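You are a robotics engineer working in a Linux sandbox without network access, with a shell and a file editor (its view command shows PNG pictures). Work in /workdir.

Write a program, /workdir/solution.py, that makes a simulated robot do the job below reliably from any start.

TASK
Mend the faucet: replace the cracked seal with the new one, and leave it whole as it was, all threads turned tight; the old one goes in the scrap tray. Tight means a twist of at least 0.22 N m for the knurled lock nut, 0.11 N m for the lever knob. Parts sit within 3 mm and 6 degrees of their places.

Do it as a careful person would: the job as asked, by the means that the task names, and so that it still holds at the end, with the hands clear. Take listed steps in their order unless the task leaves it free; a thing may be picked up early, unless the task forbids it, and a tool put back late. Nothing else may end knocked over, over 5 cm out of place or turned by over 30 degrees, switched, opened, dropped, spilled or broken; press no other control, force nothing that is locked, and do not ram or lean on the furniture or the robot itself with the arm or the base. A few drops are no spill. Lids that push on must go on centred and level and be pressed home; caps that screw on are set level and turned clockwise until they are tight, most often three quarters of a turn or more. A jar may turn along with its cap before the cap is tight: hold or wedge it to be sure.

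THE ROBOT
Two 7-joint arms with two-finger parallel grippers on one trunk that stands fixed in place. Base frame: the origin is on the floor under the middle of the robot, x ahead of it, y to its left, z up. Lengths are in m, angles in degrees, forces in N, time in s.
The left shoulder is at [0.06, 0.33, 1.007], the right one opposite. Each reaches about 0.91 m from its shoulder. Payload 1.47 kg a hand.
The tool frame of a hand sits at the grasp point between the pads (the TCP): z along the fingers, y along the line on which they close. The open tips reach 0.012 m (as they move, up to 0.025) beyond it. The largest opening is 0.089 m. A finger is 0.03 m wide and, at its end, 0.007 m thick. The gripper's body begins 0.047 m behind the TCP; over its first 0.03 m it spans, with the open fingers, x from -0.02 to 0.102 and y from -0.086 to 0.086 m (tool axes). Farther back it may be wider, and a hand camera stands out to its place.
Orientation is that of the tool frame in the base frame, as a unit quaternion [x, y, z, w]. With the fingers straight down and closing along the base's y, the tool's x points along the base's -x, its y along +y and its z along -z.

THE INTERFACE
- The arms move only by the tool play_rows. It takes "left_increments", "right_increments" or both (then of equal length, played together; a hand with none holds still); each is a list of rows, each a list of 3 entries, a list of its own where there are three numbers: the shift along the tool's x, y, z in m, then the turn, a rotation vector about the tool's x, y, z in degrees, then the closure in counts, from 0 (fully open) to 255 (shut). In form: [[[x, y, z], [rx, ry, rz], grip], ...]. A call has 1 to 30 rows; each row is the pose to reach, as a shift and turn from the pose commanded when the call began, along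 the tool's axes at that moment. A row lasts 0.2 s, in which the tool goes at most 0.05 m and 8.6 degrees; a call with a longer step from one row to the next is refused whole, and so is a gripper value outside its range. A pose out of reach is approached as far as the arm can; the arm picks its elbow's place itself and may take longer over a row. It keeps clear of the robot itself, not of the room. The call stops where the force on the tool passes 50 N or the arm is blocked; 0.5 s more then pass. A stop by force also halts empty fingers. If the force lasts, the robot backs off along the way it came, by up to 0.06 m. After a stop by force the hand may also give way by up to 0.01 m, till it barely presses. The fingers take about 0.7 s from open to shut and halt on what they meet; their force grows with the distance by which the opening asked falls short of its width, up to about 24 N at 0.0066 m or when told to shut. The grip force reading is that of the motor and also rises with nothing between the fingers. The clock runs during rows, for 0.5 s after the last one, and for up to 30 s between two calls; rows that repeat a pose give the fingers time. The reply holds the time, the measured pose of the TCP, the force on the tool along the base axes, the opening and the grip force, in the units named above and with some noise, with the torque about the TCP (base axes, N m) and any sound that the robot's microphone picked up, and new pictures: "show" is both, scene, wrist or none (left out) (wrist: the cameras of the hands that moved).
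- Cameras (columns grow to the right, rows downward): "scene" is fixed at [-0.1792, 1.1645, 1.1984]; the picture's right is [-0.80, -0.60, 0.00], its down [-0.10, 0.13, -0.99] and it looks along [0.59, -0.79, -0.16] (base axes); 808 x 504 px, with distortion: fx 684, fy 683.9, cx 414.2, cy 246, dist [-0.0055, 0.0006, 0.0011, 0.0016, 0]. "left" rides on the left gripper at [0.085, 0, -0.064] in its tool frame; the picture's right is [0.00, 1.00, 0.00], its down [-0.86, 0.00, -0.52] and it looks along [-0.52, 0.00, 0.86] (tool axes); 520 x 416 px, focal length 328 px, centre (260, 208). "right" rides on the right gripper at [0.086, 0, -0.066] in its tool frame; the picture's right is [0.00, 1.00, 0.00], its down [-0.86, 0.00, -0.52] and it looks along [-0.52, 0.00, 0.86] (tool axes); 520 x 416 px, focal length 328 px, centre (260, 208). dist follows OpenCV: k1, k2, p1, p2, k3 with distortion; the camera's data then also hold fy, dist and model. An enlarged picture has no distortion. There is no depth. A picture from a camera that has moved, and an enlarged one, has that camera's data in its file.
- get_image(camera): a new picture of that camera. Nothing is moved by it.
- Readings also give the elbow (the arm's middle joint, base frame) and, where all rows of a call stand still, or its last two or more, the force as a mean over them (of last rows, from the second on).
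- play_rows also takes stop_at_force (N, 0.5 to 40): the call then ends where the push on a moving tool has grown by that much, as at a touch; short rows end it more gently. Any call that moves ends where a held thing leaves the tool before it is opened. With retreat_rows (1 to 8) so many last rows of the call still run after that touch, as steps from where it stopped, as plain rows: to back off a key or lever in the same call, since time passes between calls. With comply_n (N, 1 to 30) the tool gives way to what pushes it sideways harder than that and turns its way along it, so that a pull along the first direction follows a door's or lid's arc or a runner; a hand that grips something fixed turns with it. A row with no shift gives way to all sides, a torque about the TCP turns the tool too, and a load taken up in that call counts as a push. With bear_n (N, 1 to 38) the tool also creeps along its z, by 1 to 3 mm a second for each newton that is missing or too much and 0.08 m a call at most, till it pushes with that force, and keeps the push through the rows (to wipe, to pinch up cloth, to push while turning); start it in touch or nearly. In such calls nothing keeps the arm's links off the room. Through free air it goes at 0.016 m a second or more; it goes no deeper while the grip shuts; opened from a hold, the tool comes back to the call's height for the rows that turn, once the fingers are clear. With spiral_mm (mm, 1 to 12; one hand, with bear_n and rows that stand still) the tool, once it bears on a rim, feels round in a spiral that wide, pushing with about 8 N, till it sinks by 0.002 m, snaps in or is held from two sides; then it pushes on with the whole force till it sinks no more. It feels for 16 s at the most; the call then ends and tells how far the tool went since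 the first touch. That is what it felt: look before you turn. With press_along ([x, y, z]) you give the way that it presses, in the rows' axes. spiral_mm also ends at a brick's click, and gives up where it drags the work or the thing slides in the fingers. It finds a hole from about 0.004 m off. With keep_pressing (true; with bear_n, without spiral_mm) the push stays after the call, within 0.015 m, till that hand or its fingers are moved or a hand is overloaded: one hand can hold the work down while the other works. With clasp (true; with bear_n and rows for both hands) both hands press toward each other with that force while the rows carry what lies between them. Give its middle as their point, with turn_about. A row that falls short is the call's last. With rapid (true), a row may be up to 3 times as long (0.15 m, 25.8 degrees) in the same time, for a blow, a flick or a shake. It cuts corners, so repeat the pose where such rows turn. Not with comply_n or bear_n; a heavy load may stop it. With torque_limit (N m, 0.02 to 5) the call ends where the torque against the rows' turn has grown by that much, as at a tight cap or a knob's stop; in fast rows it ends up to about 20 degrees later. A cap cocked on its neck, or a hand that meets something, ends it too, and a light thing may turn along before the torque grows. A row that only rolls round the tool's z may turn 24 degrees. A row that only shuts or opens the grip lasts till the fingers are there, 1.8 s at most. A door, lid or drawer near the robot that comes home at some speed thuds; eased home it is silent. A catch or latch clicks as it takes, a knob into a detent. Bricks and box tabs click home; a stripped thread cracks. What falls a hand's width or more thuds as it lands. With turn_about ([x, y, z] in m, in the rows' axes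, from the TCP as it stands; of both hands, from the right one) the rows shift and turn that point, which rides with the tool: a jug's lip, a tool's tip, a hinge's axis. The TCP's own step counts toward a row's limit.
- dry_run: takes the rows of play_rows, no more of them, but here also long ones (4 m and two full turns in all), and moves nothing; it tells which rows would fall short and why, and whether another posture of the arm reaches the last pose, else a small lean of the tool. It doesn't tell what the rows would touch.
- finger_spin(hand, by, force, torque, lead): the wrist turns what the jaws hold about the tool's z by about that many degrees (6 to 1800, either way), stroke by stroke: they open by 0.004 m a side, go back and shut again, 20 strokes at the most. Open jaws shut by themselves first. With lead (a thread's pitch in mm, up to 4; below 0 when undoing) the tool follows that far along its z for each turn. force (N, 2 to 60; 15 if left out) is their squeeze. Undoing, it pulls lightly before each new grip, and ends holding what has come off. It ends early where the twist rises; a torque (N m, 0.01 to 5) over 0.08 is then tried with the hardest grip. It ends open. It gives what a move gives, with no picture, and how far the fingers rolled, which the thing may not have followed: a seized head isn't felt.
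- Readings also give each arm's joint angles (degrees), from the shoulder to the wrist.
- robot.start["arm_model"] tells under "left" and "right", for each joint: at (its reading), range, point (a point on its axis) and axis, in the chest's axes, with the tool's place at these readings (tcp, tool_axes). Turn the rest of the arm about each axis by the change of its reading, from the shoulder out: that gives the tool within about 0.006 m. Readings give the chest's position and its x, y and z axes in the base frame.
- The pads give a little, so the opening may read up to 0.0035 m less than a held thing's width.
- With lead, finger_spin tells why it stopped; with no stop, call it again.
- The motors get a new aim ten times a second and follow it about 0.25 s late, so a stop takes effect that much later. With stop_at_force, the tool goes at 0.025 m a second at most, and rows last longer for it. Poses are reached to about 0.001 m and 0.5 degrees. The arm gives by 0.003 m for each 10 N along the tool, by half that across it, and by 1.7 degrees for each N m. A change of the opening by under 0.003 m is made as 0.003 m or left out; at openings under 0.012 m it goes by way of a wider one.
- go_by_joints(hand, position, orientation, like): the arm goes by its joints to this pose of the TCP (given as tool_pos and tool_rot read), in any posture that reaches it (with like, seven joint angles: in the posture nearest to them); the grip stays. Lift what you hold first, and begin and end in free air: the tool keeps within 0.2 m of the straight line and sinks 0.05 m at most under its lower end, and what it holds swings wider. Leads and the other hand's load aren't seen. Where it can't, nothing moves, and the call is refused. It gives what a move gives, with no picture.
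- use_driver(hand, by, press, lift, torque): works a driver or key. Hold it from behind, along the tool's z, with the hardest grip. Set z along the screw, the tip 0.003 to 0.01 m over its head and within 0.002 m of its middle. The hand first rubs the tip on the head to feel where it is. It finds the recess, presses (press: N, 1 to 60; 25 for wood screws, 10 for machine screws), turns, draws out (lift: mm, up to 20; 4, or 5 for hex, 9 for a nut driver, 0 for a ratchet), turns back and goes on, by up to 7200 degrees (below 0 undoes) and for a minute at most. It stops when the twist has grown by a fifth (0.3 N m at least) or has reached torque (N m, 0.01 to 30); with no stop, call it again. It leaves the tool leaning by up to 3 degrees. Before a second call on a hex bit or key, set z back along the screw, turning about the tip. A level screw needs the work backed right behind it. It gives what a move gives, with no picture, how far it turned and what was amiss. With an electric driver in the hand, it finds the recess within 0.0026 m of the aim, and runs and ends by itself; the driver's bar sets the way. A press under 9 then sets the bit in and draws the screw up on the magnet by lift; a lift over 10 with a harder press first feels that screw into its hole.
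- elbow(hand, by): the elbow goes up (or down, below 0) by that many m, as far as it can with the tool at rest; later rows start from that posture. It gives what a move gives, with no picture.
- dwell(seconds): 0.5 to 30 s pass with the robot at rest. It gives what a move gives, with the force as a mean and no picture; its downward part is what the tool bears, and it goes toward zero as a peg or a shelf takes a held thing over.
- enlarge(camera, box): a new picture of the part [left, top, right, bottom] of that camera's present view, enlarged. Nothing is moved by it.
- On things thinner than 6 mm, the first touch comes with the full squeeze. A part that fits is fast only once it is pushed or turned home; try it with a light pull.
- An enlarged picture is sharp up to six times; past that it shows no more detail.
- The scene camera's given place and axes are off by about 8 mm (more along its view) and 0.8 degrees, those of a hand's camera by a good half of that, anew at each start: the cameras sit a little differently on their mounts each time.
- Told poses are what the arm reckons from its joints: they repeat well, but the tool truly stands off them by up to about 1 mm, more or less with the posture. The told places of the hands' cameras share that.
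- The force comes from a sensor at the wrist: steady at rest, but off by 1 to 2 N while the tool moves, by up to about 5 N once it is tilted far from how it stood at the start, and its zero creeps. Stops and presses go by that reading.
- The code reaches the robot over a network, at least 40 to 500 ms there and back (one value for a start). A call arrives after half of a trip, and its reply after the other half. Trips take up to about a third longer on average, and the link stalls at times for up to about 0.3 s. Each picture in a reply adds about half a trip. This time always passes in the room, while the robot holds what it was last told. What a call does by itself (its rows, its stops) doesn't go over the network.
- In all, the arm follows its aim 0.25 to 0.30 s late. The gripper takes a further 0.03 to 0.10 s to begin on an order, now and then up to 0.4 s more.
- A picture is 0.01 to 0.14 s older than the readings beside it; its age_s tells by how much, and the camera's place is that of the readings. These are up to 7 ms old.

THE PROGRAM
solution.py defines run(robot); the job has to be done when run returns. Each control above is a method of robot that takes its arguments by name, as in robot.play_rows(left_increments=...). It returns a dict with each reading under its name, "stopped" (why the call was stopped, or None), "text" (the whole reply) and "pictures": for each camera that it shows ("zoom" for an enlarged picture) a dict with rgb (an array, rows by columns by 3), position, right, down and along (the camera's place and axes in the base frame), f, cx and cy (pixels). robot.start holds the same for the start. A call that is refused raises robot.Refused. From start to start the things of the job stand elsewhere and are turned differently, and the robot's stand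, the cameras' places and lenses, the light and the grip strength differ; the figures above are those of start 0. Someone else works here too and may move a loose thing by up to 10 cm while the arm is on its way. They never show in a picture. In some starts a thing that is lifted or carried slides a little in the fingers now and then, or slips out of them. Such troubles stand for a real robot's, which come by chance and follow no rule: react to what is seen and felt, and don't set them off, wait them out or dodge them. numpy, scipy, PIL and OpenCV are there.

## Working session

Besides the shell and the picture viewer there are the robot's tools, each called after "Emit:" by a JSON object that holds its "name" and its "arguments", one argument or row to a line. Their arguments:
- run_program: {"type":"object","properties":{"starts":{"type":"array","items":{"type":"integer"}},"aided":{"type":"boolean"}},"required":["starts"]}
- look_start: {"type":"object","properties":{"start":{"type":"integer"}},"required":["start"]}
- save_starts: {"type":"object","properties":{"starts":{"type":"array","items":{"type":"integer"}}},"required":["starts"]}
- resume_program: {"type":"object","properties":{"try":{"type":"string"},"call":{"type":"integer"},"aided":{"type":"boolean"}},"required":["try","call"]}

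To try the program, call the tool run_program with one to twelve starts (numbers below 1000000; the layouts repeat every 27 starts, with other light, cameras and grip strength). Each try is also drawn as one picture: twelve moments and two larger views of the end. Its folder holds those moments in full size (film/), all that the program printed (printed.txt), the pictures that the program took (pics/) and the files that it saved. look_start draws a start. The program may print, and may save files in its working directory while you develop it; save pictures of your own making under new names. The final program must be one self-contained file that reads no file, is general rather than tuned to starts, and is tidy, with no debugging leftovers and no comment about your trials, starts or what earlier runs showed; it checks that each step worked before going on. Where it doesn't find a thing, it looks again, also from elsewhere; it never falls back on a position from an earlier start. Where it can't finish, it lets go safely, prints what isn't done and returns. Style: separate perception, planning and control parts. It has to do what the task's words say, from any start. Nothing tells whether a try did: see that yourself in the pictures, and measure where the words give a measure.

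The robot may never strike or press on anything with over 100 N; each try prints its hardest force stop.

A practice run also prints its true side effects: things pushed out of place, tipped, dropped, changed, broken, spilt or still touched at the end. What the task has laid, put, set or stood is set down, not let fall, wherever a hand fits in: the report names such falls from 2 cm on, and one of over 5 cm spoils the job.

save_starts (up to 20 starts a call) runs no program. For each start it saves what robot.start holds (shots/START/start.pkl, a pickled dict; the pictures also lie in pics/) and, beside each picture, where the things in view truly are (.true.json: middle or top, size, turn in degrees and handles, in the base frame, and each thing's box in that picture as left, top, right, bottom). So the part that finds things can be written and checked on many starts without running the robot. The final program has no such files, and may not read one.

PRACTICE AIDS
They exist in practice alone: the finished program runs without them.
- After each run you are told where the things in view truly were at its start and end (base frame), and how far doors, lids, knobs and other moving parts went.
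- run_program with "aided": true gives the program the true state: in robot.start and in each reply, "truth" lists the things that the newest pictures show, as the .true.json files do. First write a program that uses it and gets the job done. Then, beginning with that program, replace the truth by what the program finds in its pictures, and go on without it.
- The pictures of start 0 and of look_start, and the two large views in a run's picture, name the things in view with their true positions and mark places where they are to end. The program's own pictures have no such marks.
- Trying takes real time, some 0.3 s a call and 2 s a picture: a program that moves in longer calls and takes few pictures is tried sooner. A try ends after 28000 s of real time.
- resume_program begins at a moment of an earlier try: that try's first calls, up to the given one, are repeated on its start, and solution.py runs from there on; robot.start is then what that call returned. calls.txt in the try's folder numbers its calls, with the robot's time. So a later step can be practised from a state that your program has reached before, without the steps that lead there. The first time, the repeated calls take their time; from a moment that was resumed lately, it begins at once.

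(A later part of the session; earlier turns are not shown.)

```bash
cd /workdir/dev; cat src/a_base.py src/b_shapes.py
```

```text
"""Mend the faucet: strip it, swap the cracked seal for the new one, build it up again.

Parts of this file: geometry, shapes of the things, perception, planning, control, the job.
Lengths are in m, angles in degrees, forces in N.
"""
from contextlib import suppress
from dataclasses import dataclass, field, replace

import cv2
import numpy as np
from scipy import ndimage
from scipy.optimize import least_squares
from scipy.spatial.transform import Rotation


class Failure(Exception):
    """A step cannot be completed."""


class Slipped(Failure):
    """The held part has left the fingers."""


# =============================================================================
# Geometry
# =============================================================================

UP = np.array([0.0, 0.0, 1.0])
FULL_OPENING = 0.0888
PAD_HALF_WIDTH = 0.015


def unit(vectors):
    vectors = np.asarray(vectors, float)
    return vectors / np.maximum(np.linalg.norm(vectors, axis=-1, keepdims=True), 1e-12)


def wrap(angle, period=360.0):
    return (angle + period / 2) % period - period / 2


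def heading(angle):
    """Level unit vector(s) with the given azimuth."""
    angle = np.radians(angle)
    return np.stack([np.cos(angle), np.sin(angle), np.zeros_like(angle)], -1)


def azimuth(vector):
    return float(np.degrees(np.arctan2(vector[1], vector[0])))


def span(a, b):
    """Level distance between two points."""
    return float(np.hypot(a[0] - b[0], a[1] - b[1]))


def at_height(point, z):
    return np.array([point[0], point[1], z], float)


def turn(axis, angle):
    return Rotation.from_euler(axis, angle, degrees=True).as_matrix()


def tool_axes(yaw, tilt=0.0, roll=0.0):
    """Tool orientation: the camera side faces `yaw`, the fingers swing toward it by `tilt`."""
    return turn("z", yaw) @ turn("x", roll) @ np.diag([1.0, -1.0, -1.0]) @ turn("y", tilt)


def tool_angles(axes):
    """Yaw, tilt and roll of a tool orientation."""
    yaw = azimuth(axes[:, 1]) + 90
    roll = -np.degrees(np.arcsin(np.clip(axes[2, 1], -1, 1)))
    rest = tool_axes(yaw, 0, roll).T @ axes
    return np.array([wrap(yaw), np.degrees(np.arctan2(rest[0, 2], rest[0, 0])), roll])


def tip_reach(opening):
    """How far the fingertips reach beyond the TCP at this opening."""
    return np.sqrt(0.055 ** 2 - (opening / 2 - 0.0089) ** 2) - 0.03004


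class Pose:
    """A place and an orientation; `a * b` is b given in the frame a."""

    def __init__(self, origin=(0, 0, 0), axes=None):
        self.origin = np.array(origin, float)
        self.axes = np.eye(3) if axes is None else np.array(axes, float)

    def __mul__(self, other):
        return Pose(self.origin + self.axes @ other.origin, self.axes @ other.axes)

    def inverse(self):
        return Pose(-self.axes.T @ self.origin, self.axes.T)

    def to_world(self, points):
        return np.asarray(points, float) @ self.axes.T + self.origin

    def to_local(self, points):
        return (np.asarray(points, float) - self.origin) @ self.axes

    def shifted(self, shift):
        return Pose(self.origin + shift, self.axes)

    def nudged(self, twist):
        """Shifted by twist[:3] and turned about its own origin by the rotation vector twist[3:]."""
        rotation = Rotation.from_rotvec(twist[3:], degrees=True).as_matrix()
        return Pose(self.origin + twist[:3], rotation @ self.axes)

    @property
    def yaw(self):
        return azimuth(self.axes[:, 0])

    @property
    def lean(self):
        return float(np.degrees(np.arccos(np.clip(self.axes[2, 2], -1, 1))))


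def upright(origin, yaw=0.0):
    return Pose(origin, turn("z", yaw))


def tool_pose(origin, yaw, tilt=0.0):
    return Pose(origin, tool_axes(yaw, tilt))


# =============================================================================
# Shapes of the things
# =============================================================================

class Shape:
    """A body of revolution about z, given in mm by its section, with the edges that a picture shows of it.

    `section` runs anticlockwise in (radius, height); `rims` are circles and `lines` straight edges;
    `tube` is (one end, other end, radius) of a round rod that is fixed to it; `stretch` makes it oval.
    """

    CELL = 0.0002

    def __init__(self, section=(), rims=(), lines=(), tube=None, stretch=(1, 1, 1)):
        self.stretch = np.array(stretch, float)
        self.section = np.array(section, float).reshape(-1, 2) / 1000
        self.rims = np.array(rims, float).reshape(-1, 2) / 1000
        self.lines = np.array(lines, float).reshape(-1, 2, 3) / 1000
        self.tube = tube and [np.array(value, float) / 1000 for value in tube]
        self.radius, self.height = np.vstack([self.section, self.rims, [[0, 0]]]).max(0)
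        self.solid = np.zeros((int(self.height / self.CELL) + 3, int(self.radius / self.CELL) + 3), np.uint8)
        if len(self.section):
            cv2.fillPoly(self.solid, [np.round(self.section / self.CELL).astype(np.int32)], 1)
            self.solid = cv2.erode(self.solid, np.ones((3, 3), np.uint8))
            self.solid[0] = 0

    def contains(self, points):
        points = points / self.stretch
        rows = np.clip(points[..., 2] / self.CELL + 0.5, 0, self.solid.shape[0] - 1).astype(int)
        columns = np.clip(np.hypot(points[..., 0], points[..., 1]) / self.CELL + 0.5, 0, self.solid.shape[1] - 1)
        return self.solid[rows, columns.astype(int)] > 0

    def edges(self, eye, spacing=0.002):
        """Points on the rims, lines and silhouette as seen from `eye`, and the edge's direction at each."""
        points, directions, lines = [], [], list(self.lines)
        for radius, height in self.rims:
            angles = np.linspace(0, 360, max(24, int(2 * np.pi * radius / spacing)), endpoint=False)
            points.append(radius * heading(angles) + UP * height)
            directions.append(heading(angles + 90))
        for low, high in zip(self.section, self.section[1:]):
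            if high[1] - low[1] > 0.001:
                slope = (high[0] - low[0]) / (high[1] - low[1])
                cosine = (low[0] + slope * (eye[2] - low[1])) / max(np.hypot(eye[0], eye[1]), 1e-6)
                if abs(cosine) < 0.95:
                    for side in (-1, 1):
                        outward = heading(azimuth(eye) + side * np.degrees(np.arccos(cosine)))
                        lines.append([low[0] * outward + UP * low[1], high[0] * outward + UP * high[1]])
        if self.tube:
            begin, end, radius = self.tube
            along = unit(end - begin)
            to_eye = (eye - begin) - along * ((eye - begin) @ along)
            cosine = radius / np.linalg.norm(to_eye)
            for side in (-1, 1):
                offset = radius * (cosine * unit(to_eye) + side * np.sqrt(1 - cosine ** 2) * np.cross(along, unit(to_eye)))
                lines.append([begin + offset, end + offset])
        for begin, end in lines:
            count = max(1, int(np.linalg.norm(end - begin) / spacing))
            points.append(begin + (end - begin) * (np.arange(count)[:, None] + 0.5) / count)
            directions.append(np.tile(unit(end - begin), (count, 1)))
        return np.vstack(points) * self.stretch, unit(np.vstack(directions) * self.stretch)


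class Turned:
    """A shape in another attitude. Its frame lies on the table, under the middle of its round body."""

    def __init__(self, shape, axes):
        levels = shape.edges(np.ones(3))[0] @ axes[2]
        self.shape, self.radius, self.height = shape, shape.radius, np.ptp(levels)
        self.frame = Pose(at_height(-axes[:, 2] * shape.height / 2, -levels.min()), axes)

    def contains(self, points):
        return self.shape.contains(self.frame.to_local(points))

    def edges(self, eye):
        points, directions = self.shape.edges(self.frame.to_local(eye))
        return self.frame.to_world(points), directions @ self.frame.axes.T


def ring_section(inner, outer, height):
    return [(inner, 0), (outer, 0), (outer, height), (inner, height)]


def seal_shape(width=0.0515):
    """A seal, squeezed to that width along y."""
    rims = [(25.5, 1.4), (25.5, 7.6), (19.4, 7.6), (19.4, 1.4)]
    section = [(20.8, 0), (24.1, 0), *rims[:2], (24.1, 9), (20.8, 9), *rims[2:]]
    return Shape(section, rims, stretch=(1, min(1, width / 0.0515), 1))


def square_lines(half_x, half_y, height):
    corners = [(half_x, half_y), (-half_x, half_y), (-half_x, -half_y), (half_x, -half_y)]
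    return [((*corners[i - 1], height), (*corners[i], height)) for i in range(4)]


def tube_point(distance):
    """The middle of the spout's tube at this distance from its hub's axis, in the spout's frame."""
    return np.array([distance, 0, 0.0235 + 0.404 * distance])


def tube_between(near, far):
    return 1000 * tube_point(near / 1000), 1000 * tube_point(far / 1000), 9.9


DOT = Shape(rims=[(5.85, 0)])
TUBE = Shape(tube=tube_between(45, 160))
HANDLE_EDGES = [((24, side * 7.8, 12), (80, side * 7.8, 20)) for side in (-1, 1)] + [((81.5, -7, 20), (81.5, 7, 20))]
HANDLE = Shape(lines=HANDLE_EDGES)
POST = Shape([(0, 68), (18.75, 68), (18.75, 142), (17.4, 145), (16.2, 145), (16.2, 156), (15.2, 158), (12.6, 158),
              (12.6, 171), (5.5, 172), (5.5, 192), (3, 192), (3, 201), (0, 202)],
             rims=[(12.6, 171), (15.2, 158), (16.2, 156), (18.75, 142), (2.8, 200.5)])
PEG = Shape([(0, 12), (19.1, 12), (19.1, 65.5), (16, 69), (0, 69)], rims=[(16, 69), (19.2, 65.5)],
            lines=square_lines(35, 35, 12))
FAUCET = Shape(lines=square_lines(75, 55, 55) + [np.add(edge, (0, 0, 172)) for edge in HANDLE_EDGES]
               + [np.add(edge, (-150, 95, 0)) for edge in square_lines(35, 35, 12)])
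LOAD = Shape(ring_section(0, 34, 34))  # encloses any of the small parts
TRAY = Shape(lines=square_lines(55, 55, 28) + square_lines(51, 51, 28))

DOT_LEVEL = 0.2136
POST_TOP = 0.2025
SHOULDER = 0.145
SLAB_TOP = 0.055
TRAY_FLOOR, TRAY_RIM = 0.003, 0.028
PEG_FOOT, PEG_TOP = 0.012, 0.069
PEG_FROM_FAUCET = np.array([-0.150, 0.095, 0.0])
ANY = (-9, 9)


@dataclass(frozen=True, eq=False)
class Part:
    """A part of the faucet. Its frame lies in the middle of its underside.

    `seat`: the height of that point over the table when the part is in place; `width`: what the jaws read on it;
    `swatch`: (radius, height) of a circle on it that shows its colour; `colour`: the ranges of its warmth,
    greenness and brightness there, relative to the table; `grab`: how far over its underside the fingertips end;
    `catch`: how far over its seat it meets the step of the post that guides it;
    `pitch` and `twist`: of its thread, and the twist that counts as tight; `handle`: which way along x it has one;
    `sides`: the hand's yaws from which it can be gripped, the plain one first (none: it is round);
    of a fallen part, `hook`: how far over the peg it is swept to turn it over, and `tipping`: the hand's tilt and
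    roll when it is set down again.
    """
    name: str
    shape: Shape
    seat: float
    width: float
    swatch: tuple
    colour: tuple
    grab: float = 0.0015
    catch: float = 0.0
    pitch: float = 0.0
    twist: float = 0.0
    rubber: bool = False
    handle: int = 0
    sides: tuple = ()
    hook: float = 0.0
    tipping: tuple = (62, 0)


CHROME = ((-1.2, 0), ANY, ANY)
KNOB = Part("lever knob",
            Shape([(0, 0), (12.2, 0), (12.2, 9), (13.3, 12), (13.3, 17), (8.75, 21.1), (0, 21.1)],
                  rims=[(5.85, 21.4), (8.75, 21.1), (13.3, 17)]),
            seat=0.1925, width=0.027, swatch=(0.003, 0.021), colour=(ANY, (-9, -0.2), ANY),
            grab=0.004, pitch=0.001, twist=0.11)
LEVER_HUB = Shape([(0, 0), (19.7, 0), (19.9, 17), (16.9, 20.6), (0, 20.6)],
                  rims=[(16.9, 20.6), (19.9, 17), (19.7, 0)])
LEVER = Part("faucet lever",
             Shape(LEVER_HUB.section * 1000, LEVER_HUB.rims * 1000, HANDLE_EDGES + square_lines(5.3, 5.3, 20.5)),
             seat=0.172, width=0.039, swatch=(0.012, 0.0205), colour=CHROME, grab=0.003, catch=0.018,
             handle=1, sides=(0, 180, 30, -30, 150, -150))
DOME = Part("dome cover",
            Shape([(12.95, 0), (24.9, 0), (24.9, 5), (24, 8.8), (22, 11.5), (18, 13.6), (12.95, 14)],
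                  rims=[(12.95, 14), (24.9, 0)]),
            seat=0.158, width=0.048, swatch=(0.018, 0.0135), colour=CHROME, catch=0.012)
NUT = Part("knurled lock nut", Shape(ring_section(17, 25.4, 13.2), rims=[(17, 13.2), (25.35, 13.2), (25.6, 0)]),
           seat=0.145, width=0.050, swatch=(0.021, 0.013), colour=((0.15, 9), (-0.1, 9), ANY), pitch=0.0015, twist=0.22)
GLIDE = Part("glide ring", Shape(ring_section(19.3, 26.5, 9), rims=[(19.3, 9), (26.8, 9), (26.5, 0)]),
             seat=0.136, width=0.053, swatch=(0.023, 0.009), colour=((-0.9, -0.1), ANY, (-0.5, 9)), catch=0.007)
SEAL = dict(shape=seal_shape(), width=0.051, swatch=(0.0225, 0.009), grab=0.001, rubber=True)
TOP_SEAL = Part("blue top seal", seat=0.127, colour=((-9, -0.7), ANY, ANY), **SEAL)
OLD_SEAL = Part("cracked seal", seat=0.068, colour=((-0.25, 0.25), (-0.2, 0.1), ANY), **SEAL)
NEW_SEAL = Part("new seal", seat=0.068, colour=((-0.9, 0.2), ANY, (-9, -0.6)), **SEAL)
SPOUT = Part("swivel spout",
             Shape(ring_section(19.5, 25.5, 57.6), rims=[(25.7, 57.6), (19.6, 57.6), (19.6, 50.5), (19.6, 0)],
                   tube=tube_between(28, 160)),
             seat=0.077, width=0.020, swatch=(0.0227, 0.059), colour=TOP_SEAL.colour, sides=(180,))


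def fallen(part, axes, underside=Shape(), **changes):
    """The part as it lies in another attitude, with the further edges of its underside."""
    rims, lines = (np.vstack(pair) * 1000 for pair in ((part.shape.rims, underside.rims), (part.shape.lines, underside.lines)))
    shape = Turned(Shape(part.shape.section * 1000, rims, lines), axes)
    return replace(part, name="fallen " + part.name, shape=shape, swatch=(part.swatch[0], shape.height - 0.002),
                   colour=CHROME if part is KNOB else part.colour, **changes)


OVER = turn("y", 180)
KNOB_UNDERSIDE = Shape(rims=[(12.2, 0), (12.2, 9), (13.3, 12)])
LEVER_UNDERSIDE = Shape(lines=square_lines(5.3, 5.3, 0))
FALLEN = {KNOB: [fallen(KNOB, OVER, KNOB_UNDERSIDE), fallen(KNOB, turn("y", 83), KNOB_UNDERSIDE, grab=0.006, sides=(0, 180))],
          DOME: [fallen(DOME, OVER, Shape(rims=[(14.2, 0), (12.9, 1.6)]), hook=0.011)],
          NUT: [fallen(NUT, OVER, Shape(rims=[(18.2, 0), (17, 1.4)]), hook=0.011)],
          LEVER: [fallen(LEVER, OVER, LEVER_UNDERSIDE, handle=-1, hook=0.035),
                  *[fallen(LEVER, turn("y", 8.3) @ turn("x", 90 * side), LEVER_UNDERSIDE, width=0.0205, grab=0.018,
                           sides=(0, 180), tipping=(0, -40 * side)) for side in (-1, 1)]]}

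SOFT_GRIP = 0.038  # the opening that carries a seal without folding it
```

```bash
cd /workdir/dev; cat src/c_perception.py
```

```text
# =============================================================================
# Perception
# =============================================================================

def camera_pose(picture):
    axes = np.array([picture["right"], picture["down"], picture["along"]], float).T
    return Pose(picture["position"], Rotation.from_matrix(axes).as_matrix())


class View:
    """One picture with its camera's pose, the pose and opening of the hand, and the table's tint in that camera."""

    def __init__(self, picture, pose, tool=None, opening=FULL_OPENING, wood=None):
        self.pose, self.tool, self.opening, self.wood = pose, tool, opening, wood
        self.focal = np.array([picture["f"], picture.get("fy", picture["f"])], float)
        self.centre = np.array([picture["cx"], picture["cy"]], float) - 0.5
        rgb = np.asarray(picture["rgb"])
        if picture.get("dist") is not None:
            matrix = np.array([[self.focal[0], 0, self.centre[0]], [0, self.focal[1], self.centre[1]], [0, 0, 1]])
            rgb = cv2.undistort(rgb, matrix, np.array(picture["dist"], float))
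        self.rgb = rgb.astype(np.float32)
        self.size = np.array(rgb.shape[1::-1])
        self.tensors = {}

    def project(self, points):
        local = self.pose.to_local(points)
        return self.centre + self.focal * local[..., :2] / np.maximum(local[..., 2:], 1e-3)

    def ray(self, pixel):
        return unit(self.pose.axes @ np.r_[(np.asarray(pixel) - self.centre) / self.focal, 1])

    def on_level(self, pixel, z):
        ray = self.ray(pixel)
        return self.pose.origin + ray * (z - self.pose.origin[2]) / ray[2]

    def scale(self, point):
        """Pixels per m at the point."""
        return self.focal[0] / max(self.pose.to_local(point)[2], 0.02)

    def shows(self, points, border=2):
        pixels = self.project(points)
        return np.all((pixels >= border) & (pixels < self.size - 1 - border), axis=-1)


class HandCamera:
    """A hand's camera: where it is told to sit on the tool, and where it has been found to sit."""

    def __init__(self, picture, tool):
        self.told_mount = tool.inverse() * camera_pose(picture)
        self.mount = self.told_mount
        self.lens = View(picture, Pose())
        self.wood = None

    def view(self, picture, opening):
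        tool = camera_pose(picture) * self.told_mount.inverse()
        return View(picture, tool * self.mount, tool, opening, self.wood)

    def box_around(self, tool, point, radius):
        """The part of the picture that shows a ball around the point, or None if that is most of it."""
        local = (tool * self.mount).to_local(point)
        size = self.lens.size
        half = max(self.lens.scale(local) * radius / unit(local)[2], size[1] / 12) * size / size[1]
        if half[1] > 0.45 * size[1]:
            return None
        middle = np.clip(self.lens.project(local), half, size - half)
        return [int(v) for v in np.round(np.r_[middle - half, middle + half])]

    def tool_for(self, point, distance, yaw, tilt):
        """The tool pose from which the camera looks right at the point."""
        axes = tool_axes(yaw, tilt)
        return Pose(point - axes @ self.mount.to_world([0, 0, distance]), axes)


def speckle_map(view):
    """High where the picture is finely speckled in all directions, as the stone slab is."""
    grey = cv2.GaussianBlur(view.rgb.mean(2), (0, 0), 0.7)
    fine = np.sqrt(np.maximum(cv2.cornerMinEigenVal(grey, 3, 3), 0))
    coarse = cv2.GaussianBlur(grey, (0, 0), 3)
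    edges = np.hypot(cv2.Sobel(coarse, -1, 1, 0), cv2.Sobel(coarse, -1, 0, 1)) / 8
    low = ndimage.percentile_filter((fine - 0.85 * edges)[::2, ::2], 15, size=8)
    return cv2.GaussianBlur(cv2.resize(low, tuple(int(v) for v in view.size)), (0, 0), 6)


def slab_pixel(view):
    """The middle of the speckled slab in the picture, or None."""
    speckle = speckle_map(view)
    if speckle.max() < 0.8:
        return None
    rows, columns = np.nonzero(speckle > 0.4 * speckle.max())
    pixels, peak = np.c_[columns, rows], np.unravel_index(speckle.argmax(), speckle.shape)[::-1]
    return pixels[np.linalg.norm(pixels - peak, axis=1) < 110].mean(0)


def meeting_point(origins, rays):
    """The point nearest to all rays, and its largest distance from one."""
    across = np.eye(3) - np.einsum("ni,nj->nij", rays, rays)
    point = np.linalg.lstsq(across.sum(0), np.einsum("nij,nj->i", across, origins), rcond=None)[0]
    return point, np.linalg.norm(np.einsum("nij,nj->ni", across, point - origins), axis=1).max()


def redness(rgb):
    red, green, blue = np.moveaxis(rgb, -1, 0)
    return np.minimum(2 * (red - green), red + blue - 2 * green) / (red + green + blue + 40)


def red_dot_pixel(view, guess, reach):
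    """Where the knob's red dot is in the picture, within `reach` of the guess, or None."""
    scale = view.scale(guess)
    radius = 0.0062 * scale
    shrink = max(1.0, radius / 6)
    red = cv2.resize(redness(cv2.GaussianBlur(view.rgb, (0, 0), 0.5 + shrink / 2)), None, fx=1 / shrink, fy=1 / shrink)
    radius /= shrink
    half = int(2.3 * radius) + 1
    distance = np.hypot(*np.mgrid[-half:half + 1, -half:half + 1])
    core = (distance < 0.75 * radius).astype(np.float32)
    around = cv2.dilate(cv2.blur(red, (3, 3)), ((distance > 1.8 * radius) & (distance < 2.3 * radius)).astype(np.uint8))
    score = cv2.filter2D(red, -1, core / core.sum()) - np.maximum(around, 0)
    pixels = (np.stack(np.mgrid[:red.shape[0], :red.shape[1]][::-1], -1) + 0.5) * shrink - 0.5
    score[np.linalg.norm(pixels - view.project(guess), axis=-1) > reach * scale] = -1
    best = np.unravel_index(score.argmax(), score.shape)
    trace('dot score', score[best])
    return pixels[best] if score[best] > 0.03 else None


def edge_tensor(view, blur):
    """Products of the colour picture's slopes, scaled so that an edge gives about its relative contrast."""
    blur = round(2 ** (round(2 * np.log2(blur)) / 2), 2)
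    if blur not in view.tensors:
        smooth = cv2.GaussianBlur(view.rgb, (0, 0), blur)
        level = cv2.GaussianBlur(view.rgb.mean(2), (0, 0), 3 + 2 * blur) + 30
        gain = (2.5 * (blur + 0.7) / 8 / level)[..., None]
        dx, dy = cv2.Sobel(smooth, -1, 1, 0) * gain, cv2.Sobel(smooth, -1, 0, 1) * gain
        view.tensors[blur] = np.dstack([(dx * dx).mean(2), (dx * dy).mean(2), (dy * dy).mean(2)])
    return view.tensors[blur]


def sample(image, pixels):
    flat = pixels.reshape(-1, 2).astype(np.float32)
    padded = np.vstack([flat, np.zeros((-len(flat) % 1024, 2), np.float32)]).reshape(-1, 1024, 2)
    values = cv2.remap(image, padded, None, cv2.INTER_LINEAR)
    return values.reshape(-1, *image.shape[2:])[:len(flat)].reshape(*pixels.shape[:-1], *image.shape[2:])


def inside_fingers(points, opening):
    """Whether points of the tool frame lie in a finger."""
    outward, back = np.abs(points[..., 1]) - opening / 2, tip_reach(opening) - points[..., 2]
    return (np.abs(points[..., 0]) < PAD_HALF_WIDTH + 0.001) & (back > -0.001) & (outward > -0.0005) \
        & (outward < 0.01 + 0.5 * back)


def hidden(view, points, bodies=()):
    """Whether the fingers or the bodies, given as (shape, pose), hide each point from the camera."""
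    steps = np.r_[np.arange(0.0005, 0.01, 0.0005), np.arange(0.01, 0.16, 0.0015)]
    rays = points[:, None] + unit(view.pose.origin - points)[:, None] * steps[:, None]
    blocked = np.zeros(rays.shape[:2], bool)
    for shape, pose in bodies:
        blocked |= shape.contains(pose.to_local(rays))
    covered = blocked.any(1)
    if view.tool is not None:
        depths = np.arange(0.03, 0.125, 0.002)
        near = view.pose.origin + unit(points - view.pose.origin)[:, None] * depths[:, None]
        ahead = depths < np.linalg.norm(points - view.pose.origin, axis=1)[:, None]
        covered |= (inside_fingers(view.tool.to_local(near), view.opening) & ahead).any(1)
    return covered | ~view.shows(points, 3)


def edge_support(view, points, directions, pose, twists, blur, contrast):
    """For each twist of the pose, how well the picture's edges lie on the given ones (0 to 1)."""
    tensor, scores = edge_tensor(view, blur), []
    for chunk in np.array_split(twists, 1 + len(twists) * len(points) // 400000):
        axes = Rotation.from_rotvec(chunk[:, 3:], degrees=True).as_matrix() @ pose.axes
        world = points @ axes.transpose(0, 2, 1) + (pose.origin + chunk[:, :3])[:, None]
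        pixels = view.project(world)
        u, v = np.moveaxis(unit(view.project(world + 1e-4 * directions @ axes.transpose(0, 2, 1)) - pixels), -1, 0)
        xx, xy, yy = np.moveaxis(sample(tensor, pixels), -1, 0)
        along = np.maximum(xx * u * u + 2 * xy * u * v + yy * v * v, 0)
        across = np.maximum(xx + yy - along, 0)
        scores.append(((np.sqrt(across) - np.sqrt(along)) / (np.sqrt(xx + yy) + contrast)).mean(1))
    return np.concatenate(scores)


@dataclass
class Fit:
    pose: Pose
    score: float


def slide(vector):
    return np.r_[vector, 0, 0, 0]


def swivel(vector, about=(0, 0, 0)):
    """A turn by the rotation vector about a point that is given relative to the pose's origin."""
    return np.r_[np.cross(about, np.radians(vector)), vector]


def level_slides(reach):
    return [slide([reach, 0, 0]), slide([0, reach, 0])]


def fit_shape(view, shape, guess, freedoms, bodies=(), contrast=0.12, budget=6000, trials=4, accept=None, costs=None):
    """Moves the shape from the guess, by up to each of the twists `freedoms`, until its edges lie on the picture's.

    `costs` are taken off the score for the full use of each freedom; `accept` can turn down a pose.
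    """
    def scores_of(shares, blur):
        support = edge_support(view, points, directions, guess, shares @ freedoms, max(1, blur), contrast)
        return support if costs is None else support - np.abs(shares) @ costs

    def visible(pose):
        points, directions = shape.edges(pose.to_local(view.pose.origin))
        seen = ~hidden(view, pose.to_world(points), [(shape, pose), *bodies])
        return points[seen], directions[seen]

    points, directions = visible(guess)
    if len(points) < 10:
        return Fit(guess, 0.0)
    freedoms, home = np.array(freedoms, float), view.project(guess.to_world(points))
    travel = np.array([np.percentile(np.linalg.norm(view.project(guess.nudged(twist / 50).to_world(points)) - home, axis=1), 90)
                       for twist in freedoms]) * 50 + 1e-6
    pitch = 1.5
    while np.prod(2 * np.ceil(travel / pitch) + 1) > budget:
        pitch *= 1.15
    counts = np.ceil(travel / pitch).astype(int)
    grid = np.stack(np.meshgrid(*[np.arange(-n, n + 1) / n for n in counts], indexing="ij"), -1)
    shares = grid.reshape(-1, len(counts))
    scores = scores_of(shares, 0.55 * pitch)
    peaks = np.flatnonzero(ndimage.maximum_filter(scores.reshape(grid.shape[:-1]), 3).ravel() == scores)
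    around = np.stack(np.meshgrid(*[[0, -1, 1]] * len(counts)), -1).reshape(-1, len(counts))
    best = Fit(guess, 0.0)
    for peak in peaks[np.argsort(-scores[peaks])][:trials]:
        share, step = shares[peak], pitch * 0.7
        points, directions = visible(guess.nudged(share @ freedoms))
        if len(points) < 10:
            continue
        while step > 0.06:
            for _ in range(6):
                tried = np.clip(share + around * step / travel, -1.15, 1.15)
                support = scores_of(tried, 0.8 * step)
                share = tried[support.argmax()]
                if support.argmax() == 0:
                    break
            step /= 2
        pose = guess.nudged(share @ freedoms)
        if support.max() > best.score and (accept is None or accept(pose)):
            best = Fit(pose, float(support.max()))
    return best


def sight_dot(view, guess, reach):
    """The exact pixel of the middle of the knob's red dot, or None."""
    pixel = red_dot_pixel(view, guess, reach)
    if pixel is None:
        return None
    rough = view.pose.origin + view.ray(pixel) * np.linalg.norm(guess - view.pose.origin)
    freedoms = [slide(0.003 * view.pose.axes[:, 0]), slide(0.003 * view.pose.axes[:, 1]),
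                slide(0.1 * (rough - view.pose.origin))]
    fit = fit_shape(view, DOT, Pose(rough), freedoms)
    trace('dot fit', fit.score, np.linalg.norm(fit.pose.origin - view.pose.origin) / np.linalg.norm(guess - view.pose.origin))
    return view.project(fit.pose.origin) if fit.score > 0.3 else None


def calibrate(camera, sightings, dot, height=None):
    """Finds the camera's true mount and the dot's place from (view, pixel) pairs. Returns the dot and the misfit."""
    def misses(values):
        mount, point = camera.told_mount.nudged(values[:6]), values[6:]
        errors = []
        for view, pixel in sightings:
            local = (view.tool * mount).to_local(point)
            errors.append((local[:2] - local[2] * (pixel - view.centre) / view.focal) / (0.003 * local[2]))
        errors += [values[:3] / 0.005, values[3:6] / 0.5, [0.0 if height is None else (point[2] - height) / 0.0001]]
        return np.concatenate(errors)

    result = least_squares(misses, np.r_[np.zeros(6), dot], x_scale=[1e-3] * 3 + [1] * 3 + [1e-3] * 3, loss="soft_l1")
    camera.mount = camera.told_mount.nudged(result.x[:6])
    trace('mount', result.x[:3] * 1000, result.x[3:6], 'dot', result.x[6:], 'res', result.fun[:-7].round(1))
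    return result.x[6:], float(np.median(np.abs(result.fun[:-7])))


def tints(rgb):
    """Warmth, greenness and brightness on a log scale; shadows hardly change the first two."""
    red, green, blue = np.moveaxis(np.log(rgb + 8), -1, 0)
    return np.stack([red - blue, 2 * green - red - blue, green], -1)


def circle(pose, radius, height, count=48):
    return pose.to_world(radius * heading(np.arange(count) * 360 / count) + UP * height)


def table_tint(view, foot):
    points = np.vstack([circle(Pose(foot), radius, 0) for radius in np.arange(0.1, 0.2, 0.01)])
    return np.median(tints(sample(view.rgb, view.project(points[~hidden(view, points)]))), axis=0) * [1, 1, 0]


def has_colour(view, part, pose, bodies=()):
    """Whether the picture has the part's colour where the part would show it; glare on metal passes too."""
    points = circle(pose, *part.swatch)
    points = points[~hidden(view, points, bodies)]
    around = circle(pose, part.shape.radius + 0.012, 0)
    around = around[~hidden(view, around, [(part.shape, pose)])]
    if len(points) < 8 or len(around) < 4:
        return False
    rgb = sample(view.rgb, view.project(points))
    if np.median(rgb.max(1)) > 243 and not part.rubber:
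        return True
    colour = np.median(tints(rgb), axis=0) - view.wood
    colour[2] -= np.median(tints(sample(view.rgb, view.project(around)))[:, 2])
    view.colour = colour
    return all(low <= value <= high for value, (low, high) in zip(colour, part.colour))


def bare_wood(view, points):
    """Whether the picture shows plain table at each of these points of the table's plane."""
    if "wood" not in view.tensors:
        tint = tints(cv2.GaussianBlur(view.rgb, (0, 0), 1.2)) - view.wood
        tensor = edge_tensor(view, 1.4)
        plain = (tint[..., 0] > -0.16) & (tint[..., 0] < 0.27) & (np.abs(tint[..., 1]) < 0.11) \
            & (tensor[..., 0] + tensor[..., 2] < 0.4 ** 2)
        view.tensors["wood"] = plain.astype(np.float32)
    return sample(view.tensors["wood"], view.project(points)) > 0.5


class TableMap:
    """Where the table has been seen bare, on a grid around the faucet."""

    CELL, HALF = 0.004, 130

    def __init__(self, foot):
        self.foot = foot
        steps = np.arange(-self.HALF, self.HALF + 1) * self.CELL
        self.points = foot + np.stack(np.meshgrid(steps, steps, [0.0], indexing="ij"), -1)[:, :, 0]
        self.bare = np.zeros(self.points.shape[:2], bool)
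        self.room = np.zeros(self.bare.shape)

    def _update(self):
        cluttered = ndimage.label(~self.bare)[0]
        specks = np.bincount(cluttered.ravel())[cluttered] <= 4
        self.room = ndimage.distance_transform_edt(self.bare | specks) * self.CELL

    def add(self, view):
        self.bare |= bare_wood(view, self.points)
        self._update()

    def revise(self, view, spot, radius, bodies):
        near = np.linalg.norm(self.points - spot, axis=-1) < radius
        points = self.points[near]
        self.bare[near] = np.where(hidden(view, points, bodies), self.bare[near], bare_wood(view, points))
        self._update()

    def changes(self, view, explained):
        """The middles of the thickest spots where the table was bare and is not in this picture, unless `explained`."""
        odd = (self.room > self.CELL) & view.shows(self.points, 3) & ~bare_wood(view, self.points)
        odd[odd] = ~(hidden(view, self.points[odd]) | explained(self.points[odd]))
        depth = ndimage.distance_transform_edt(ndimage.binary_fill_holes(ndimage.binary_closing(odd))) * self.CELL
        spots, count = ndimage.label(depth > 0.007)
        peaks = ndimage.maximum_position(ndimage.gaussian_filter(depth, 1), spots, range(1, count + 1)) if count else []
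        return [self.points[peak] for peak in sorted(peaks, key=lambda peak: -depth[peak])[:4]]

    def room_at(self, points):
        """How far the bare table reaches around each point."""
        cells = np.round((np.asarray(points) - self.foot)[..., :2] / self.CELL).astype(int) + self.HALF
        return self.room[tuple(np.moveaxis(np.clip(cells, 0, 2 * self.HALF), -1, 0))]


def fit_yaw(view, shape, guess, reach, bodies=()):
    return fit_shape(view, shape, guess, [swivel(UP * reach)], bodies)


def find_tray(view, table_z):
    """The tray's pose if the picture shows all of it, else None."""
    tint = tints(cv2.GaussianBlur(view.rgb, (0, 0), 1.0)) - view.wood
    red = ((tint[..., 1] < -0.22) & (tint[..., 0] > -0.1)).astype(np.uint8)
    red = cv2.morphologyEx(red, cv2.MORPH_OPEN, np.ones((3, 3), np.uint8))
    best = Fit(None, 0.2)
    for contour in cv2.findContours(red, cv2.RETR_EXTERNAL, cv2.CHAIN_APPROX_SIMPLE)[0]:
        corners = np.array([view.on_level(pixel, table_z + TRAY_RIM) for pixel in cv2.convexHull(contour)[:, 0]])
        (x, y), sides, yaw = cv2.minAreaRect((corners[:, :2] * 1000).astype(np.float32))
        if 80 < min(sides) and max(sides) < 150:
            fit = fit_shape(view, TRAY, upright([x / 1000, y / 1000, table_z], yaw), [*level_slides(0.015), swivel(UP * 8)])
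            trace('tray', sides, fit.pose, fit.score)
            best = max(best, fit, key=lambda found: found.score)
    return best.pose


def fit_lying(view, part, guess, reach, possible=None):
    """Fits the part where it lies within `reach` of the guess; `possible` can rule out places."""
    def accept(pose):
        return (possible is None or possible(pose.origin)) and has_colour(view, part, pose)

    if part.sides and part is not LEVER:
        return max((fit_shape(view, part.shape, upright(guess.origin, yaw), [*level_slides(reach), swivel(UP * 18)],
                              trials=2, accept=accept) for yaw in range(0, 360, 30)), key=lambda fit: fit.score)
    wide = reach > 0.03
    fit = fit_shape(view, LEVER_HUB if part is LEVER else part.shape, guess, level_slides(reach),
                    budget=25000 if wide else 6000, trials=10 if wide else 4, accept=accept)
    if part is LEVER and fit.score:
        fit = fit_yaw(view, HANDLE, fit.pose, 180)
        fit = fit_shape(view, part.shape, fit.pose, [*level_slides(0.002), swivel(UP * 3)])
    return fit


def find_lying(view, part, guess, reach, possible=None, least=0.22):
    """The pose in which the part lies within `reach` of the guess, or None."""
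    fit = fit_lying(view, part, guess, reach, possible)
    trace('lying', part.name, fit.pose, fit.score, getattr(view, 'colour', None))
    return fit.pose if fit.score > least else None


def fit_held(view, shape, held, reach, swing, pivot=None, bodies=()):
    """Fits a held thing, which can slide between the pads and swing about their axis; poses are in the tool frame."""
    guess, across = view.tool * held, view.tool.axes[:, 1]
    ray = unit(guess.origin - view.pose.origin)
    about = UP * 0 if pivot is None else view.tool.to_world(pivot) - guess.origin
    freedoms = [slide(reach * ray), slide(reach * unit(np.cross(across, ray))), swivel(swing * across, about),
                slide(0.0006 * across)]
    cost = min(0.06, 10 * reach)
    fit = fit_shape(view, shape, guess, freedoms, bodies, costs=[cost, cost, 0.02, 0])
    return Fit(view.tool.inverse() * fit.pose, fit.score)
```

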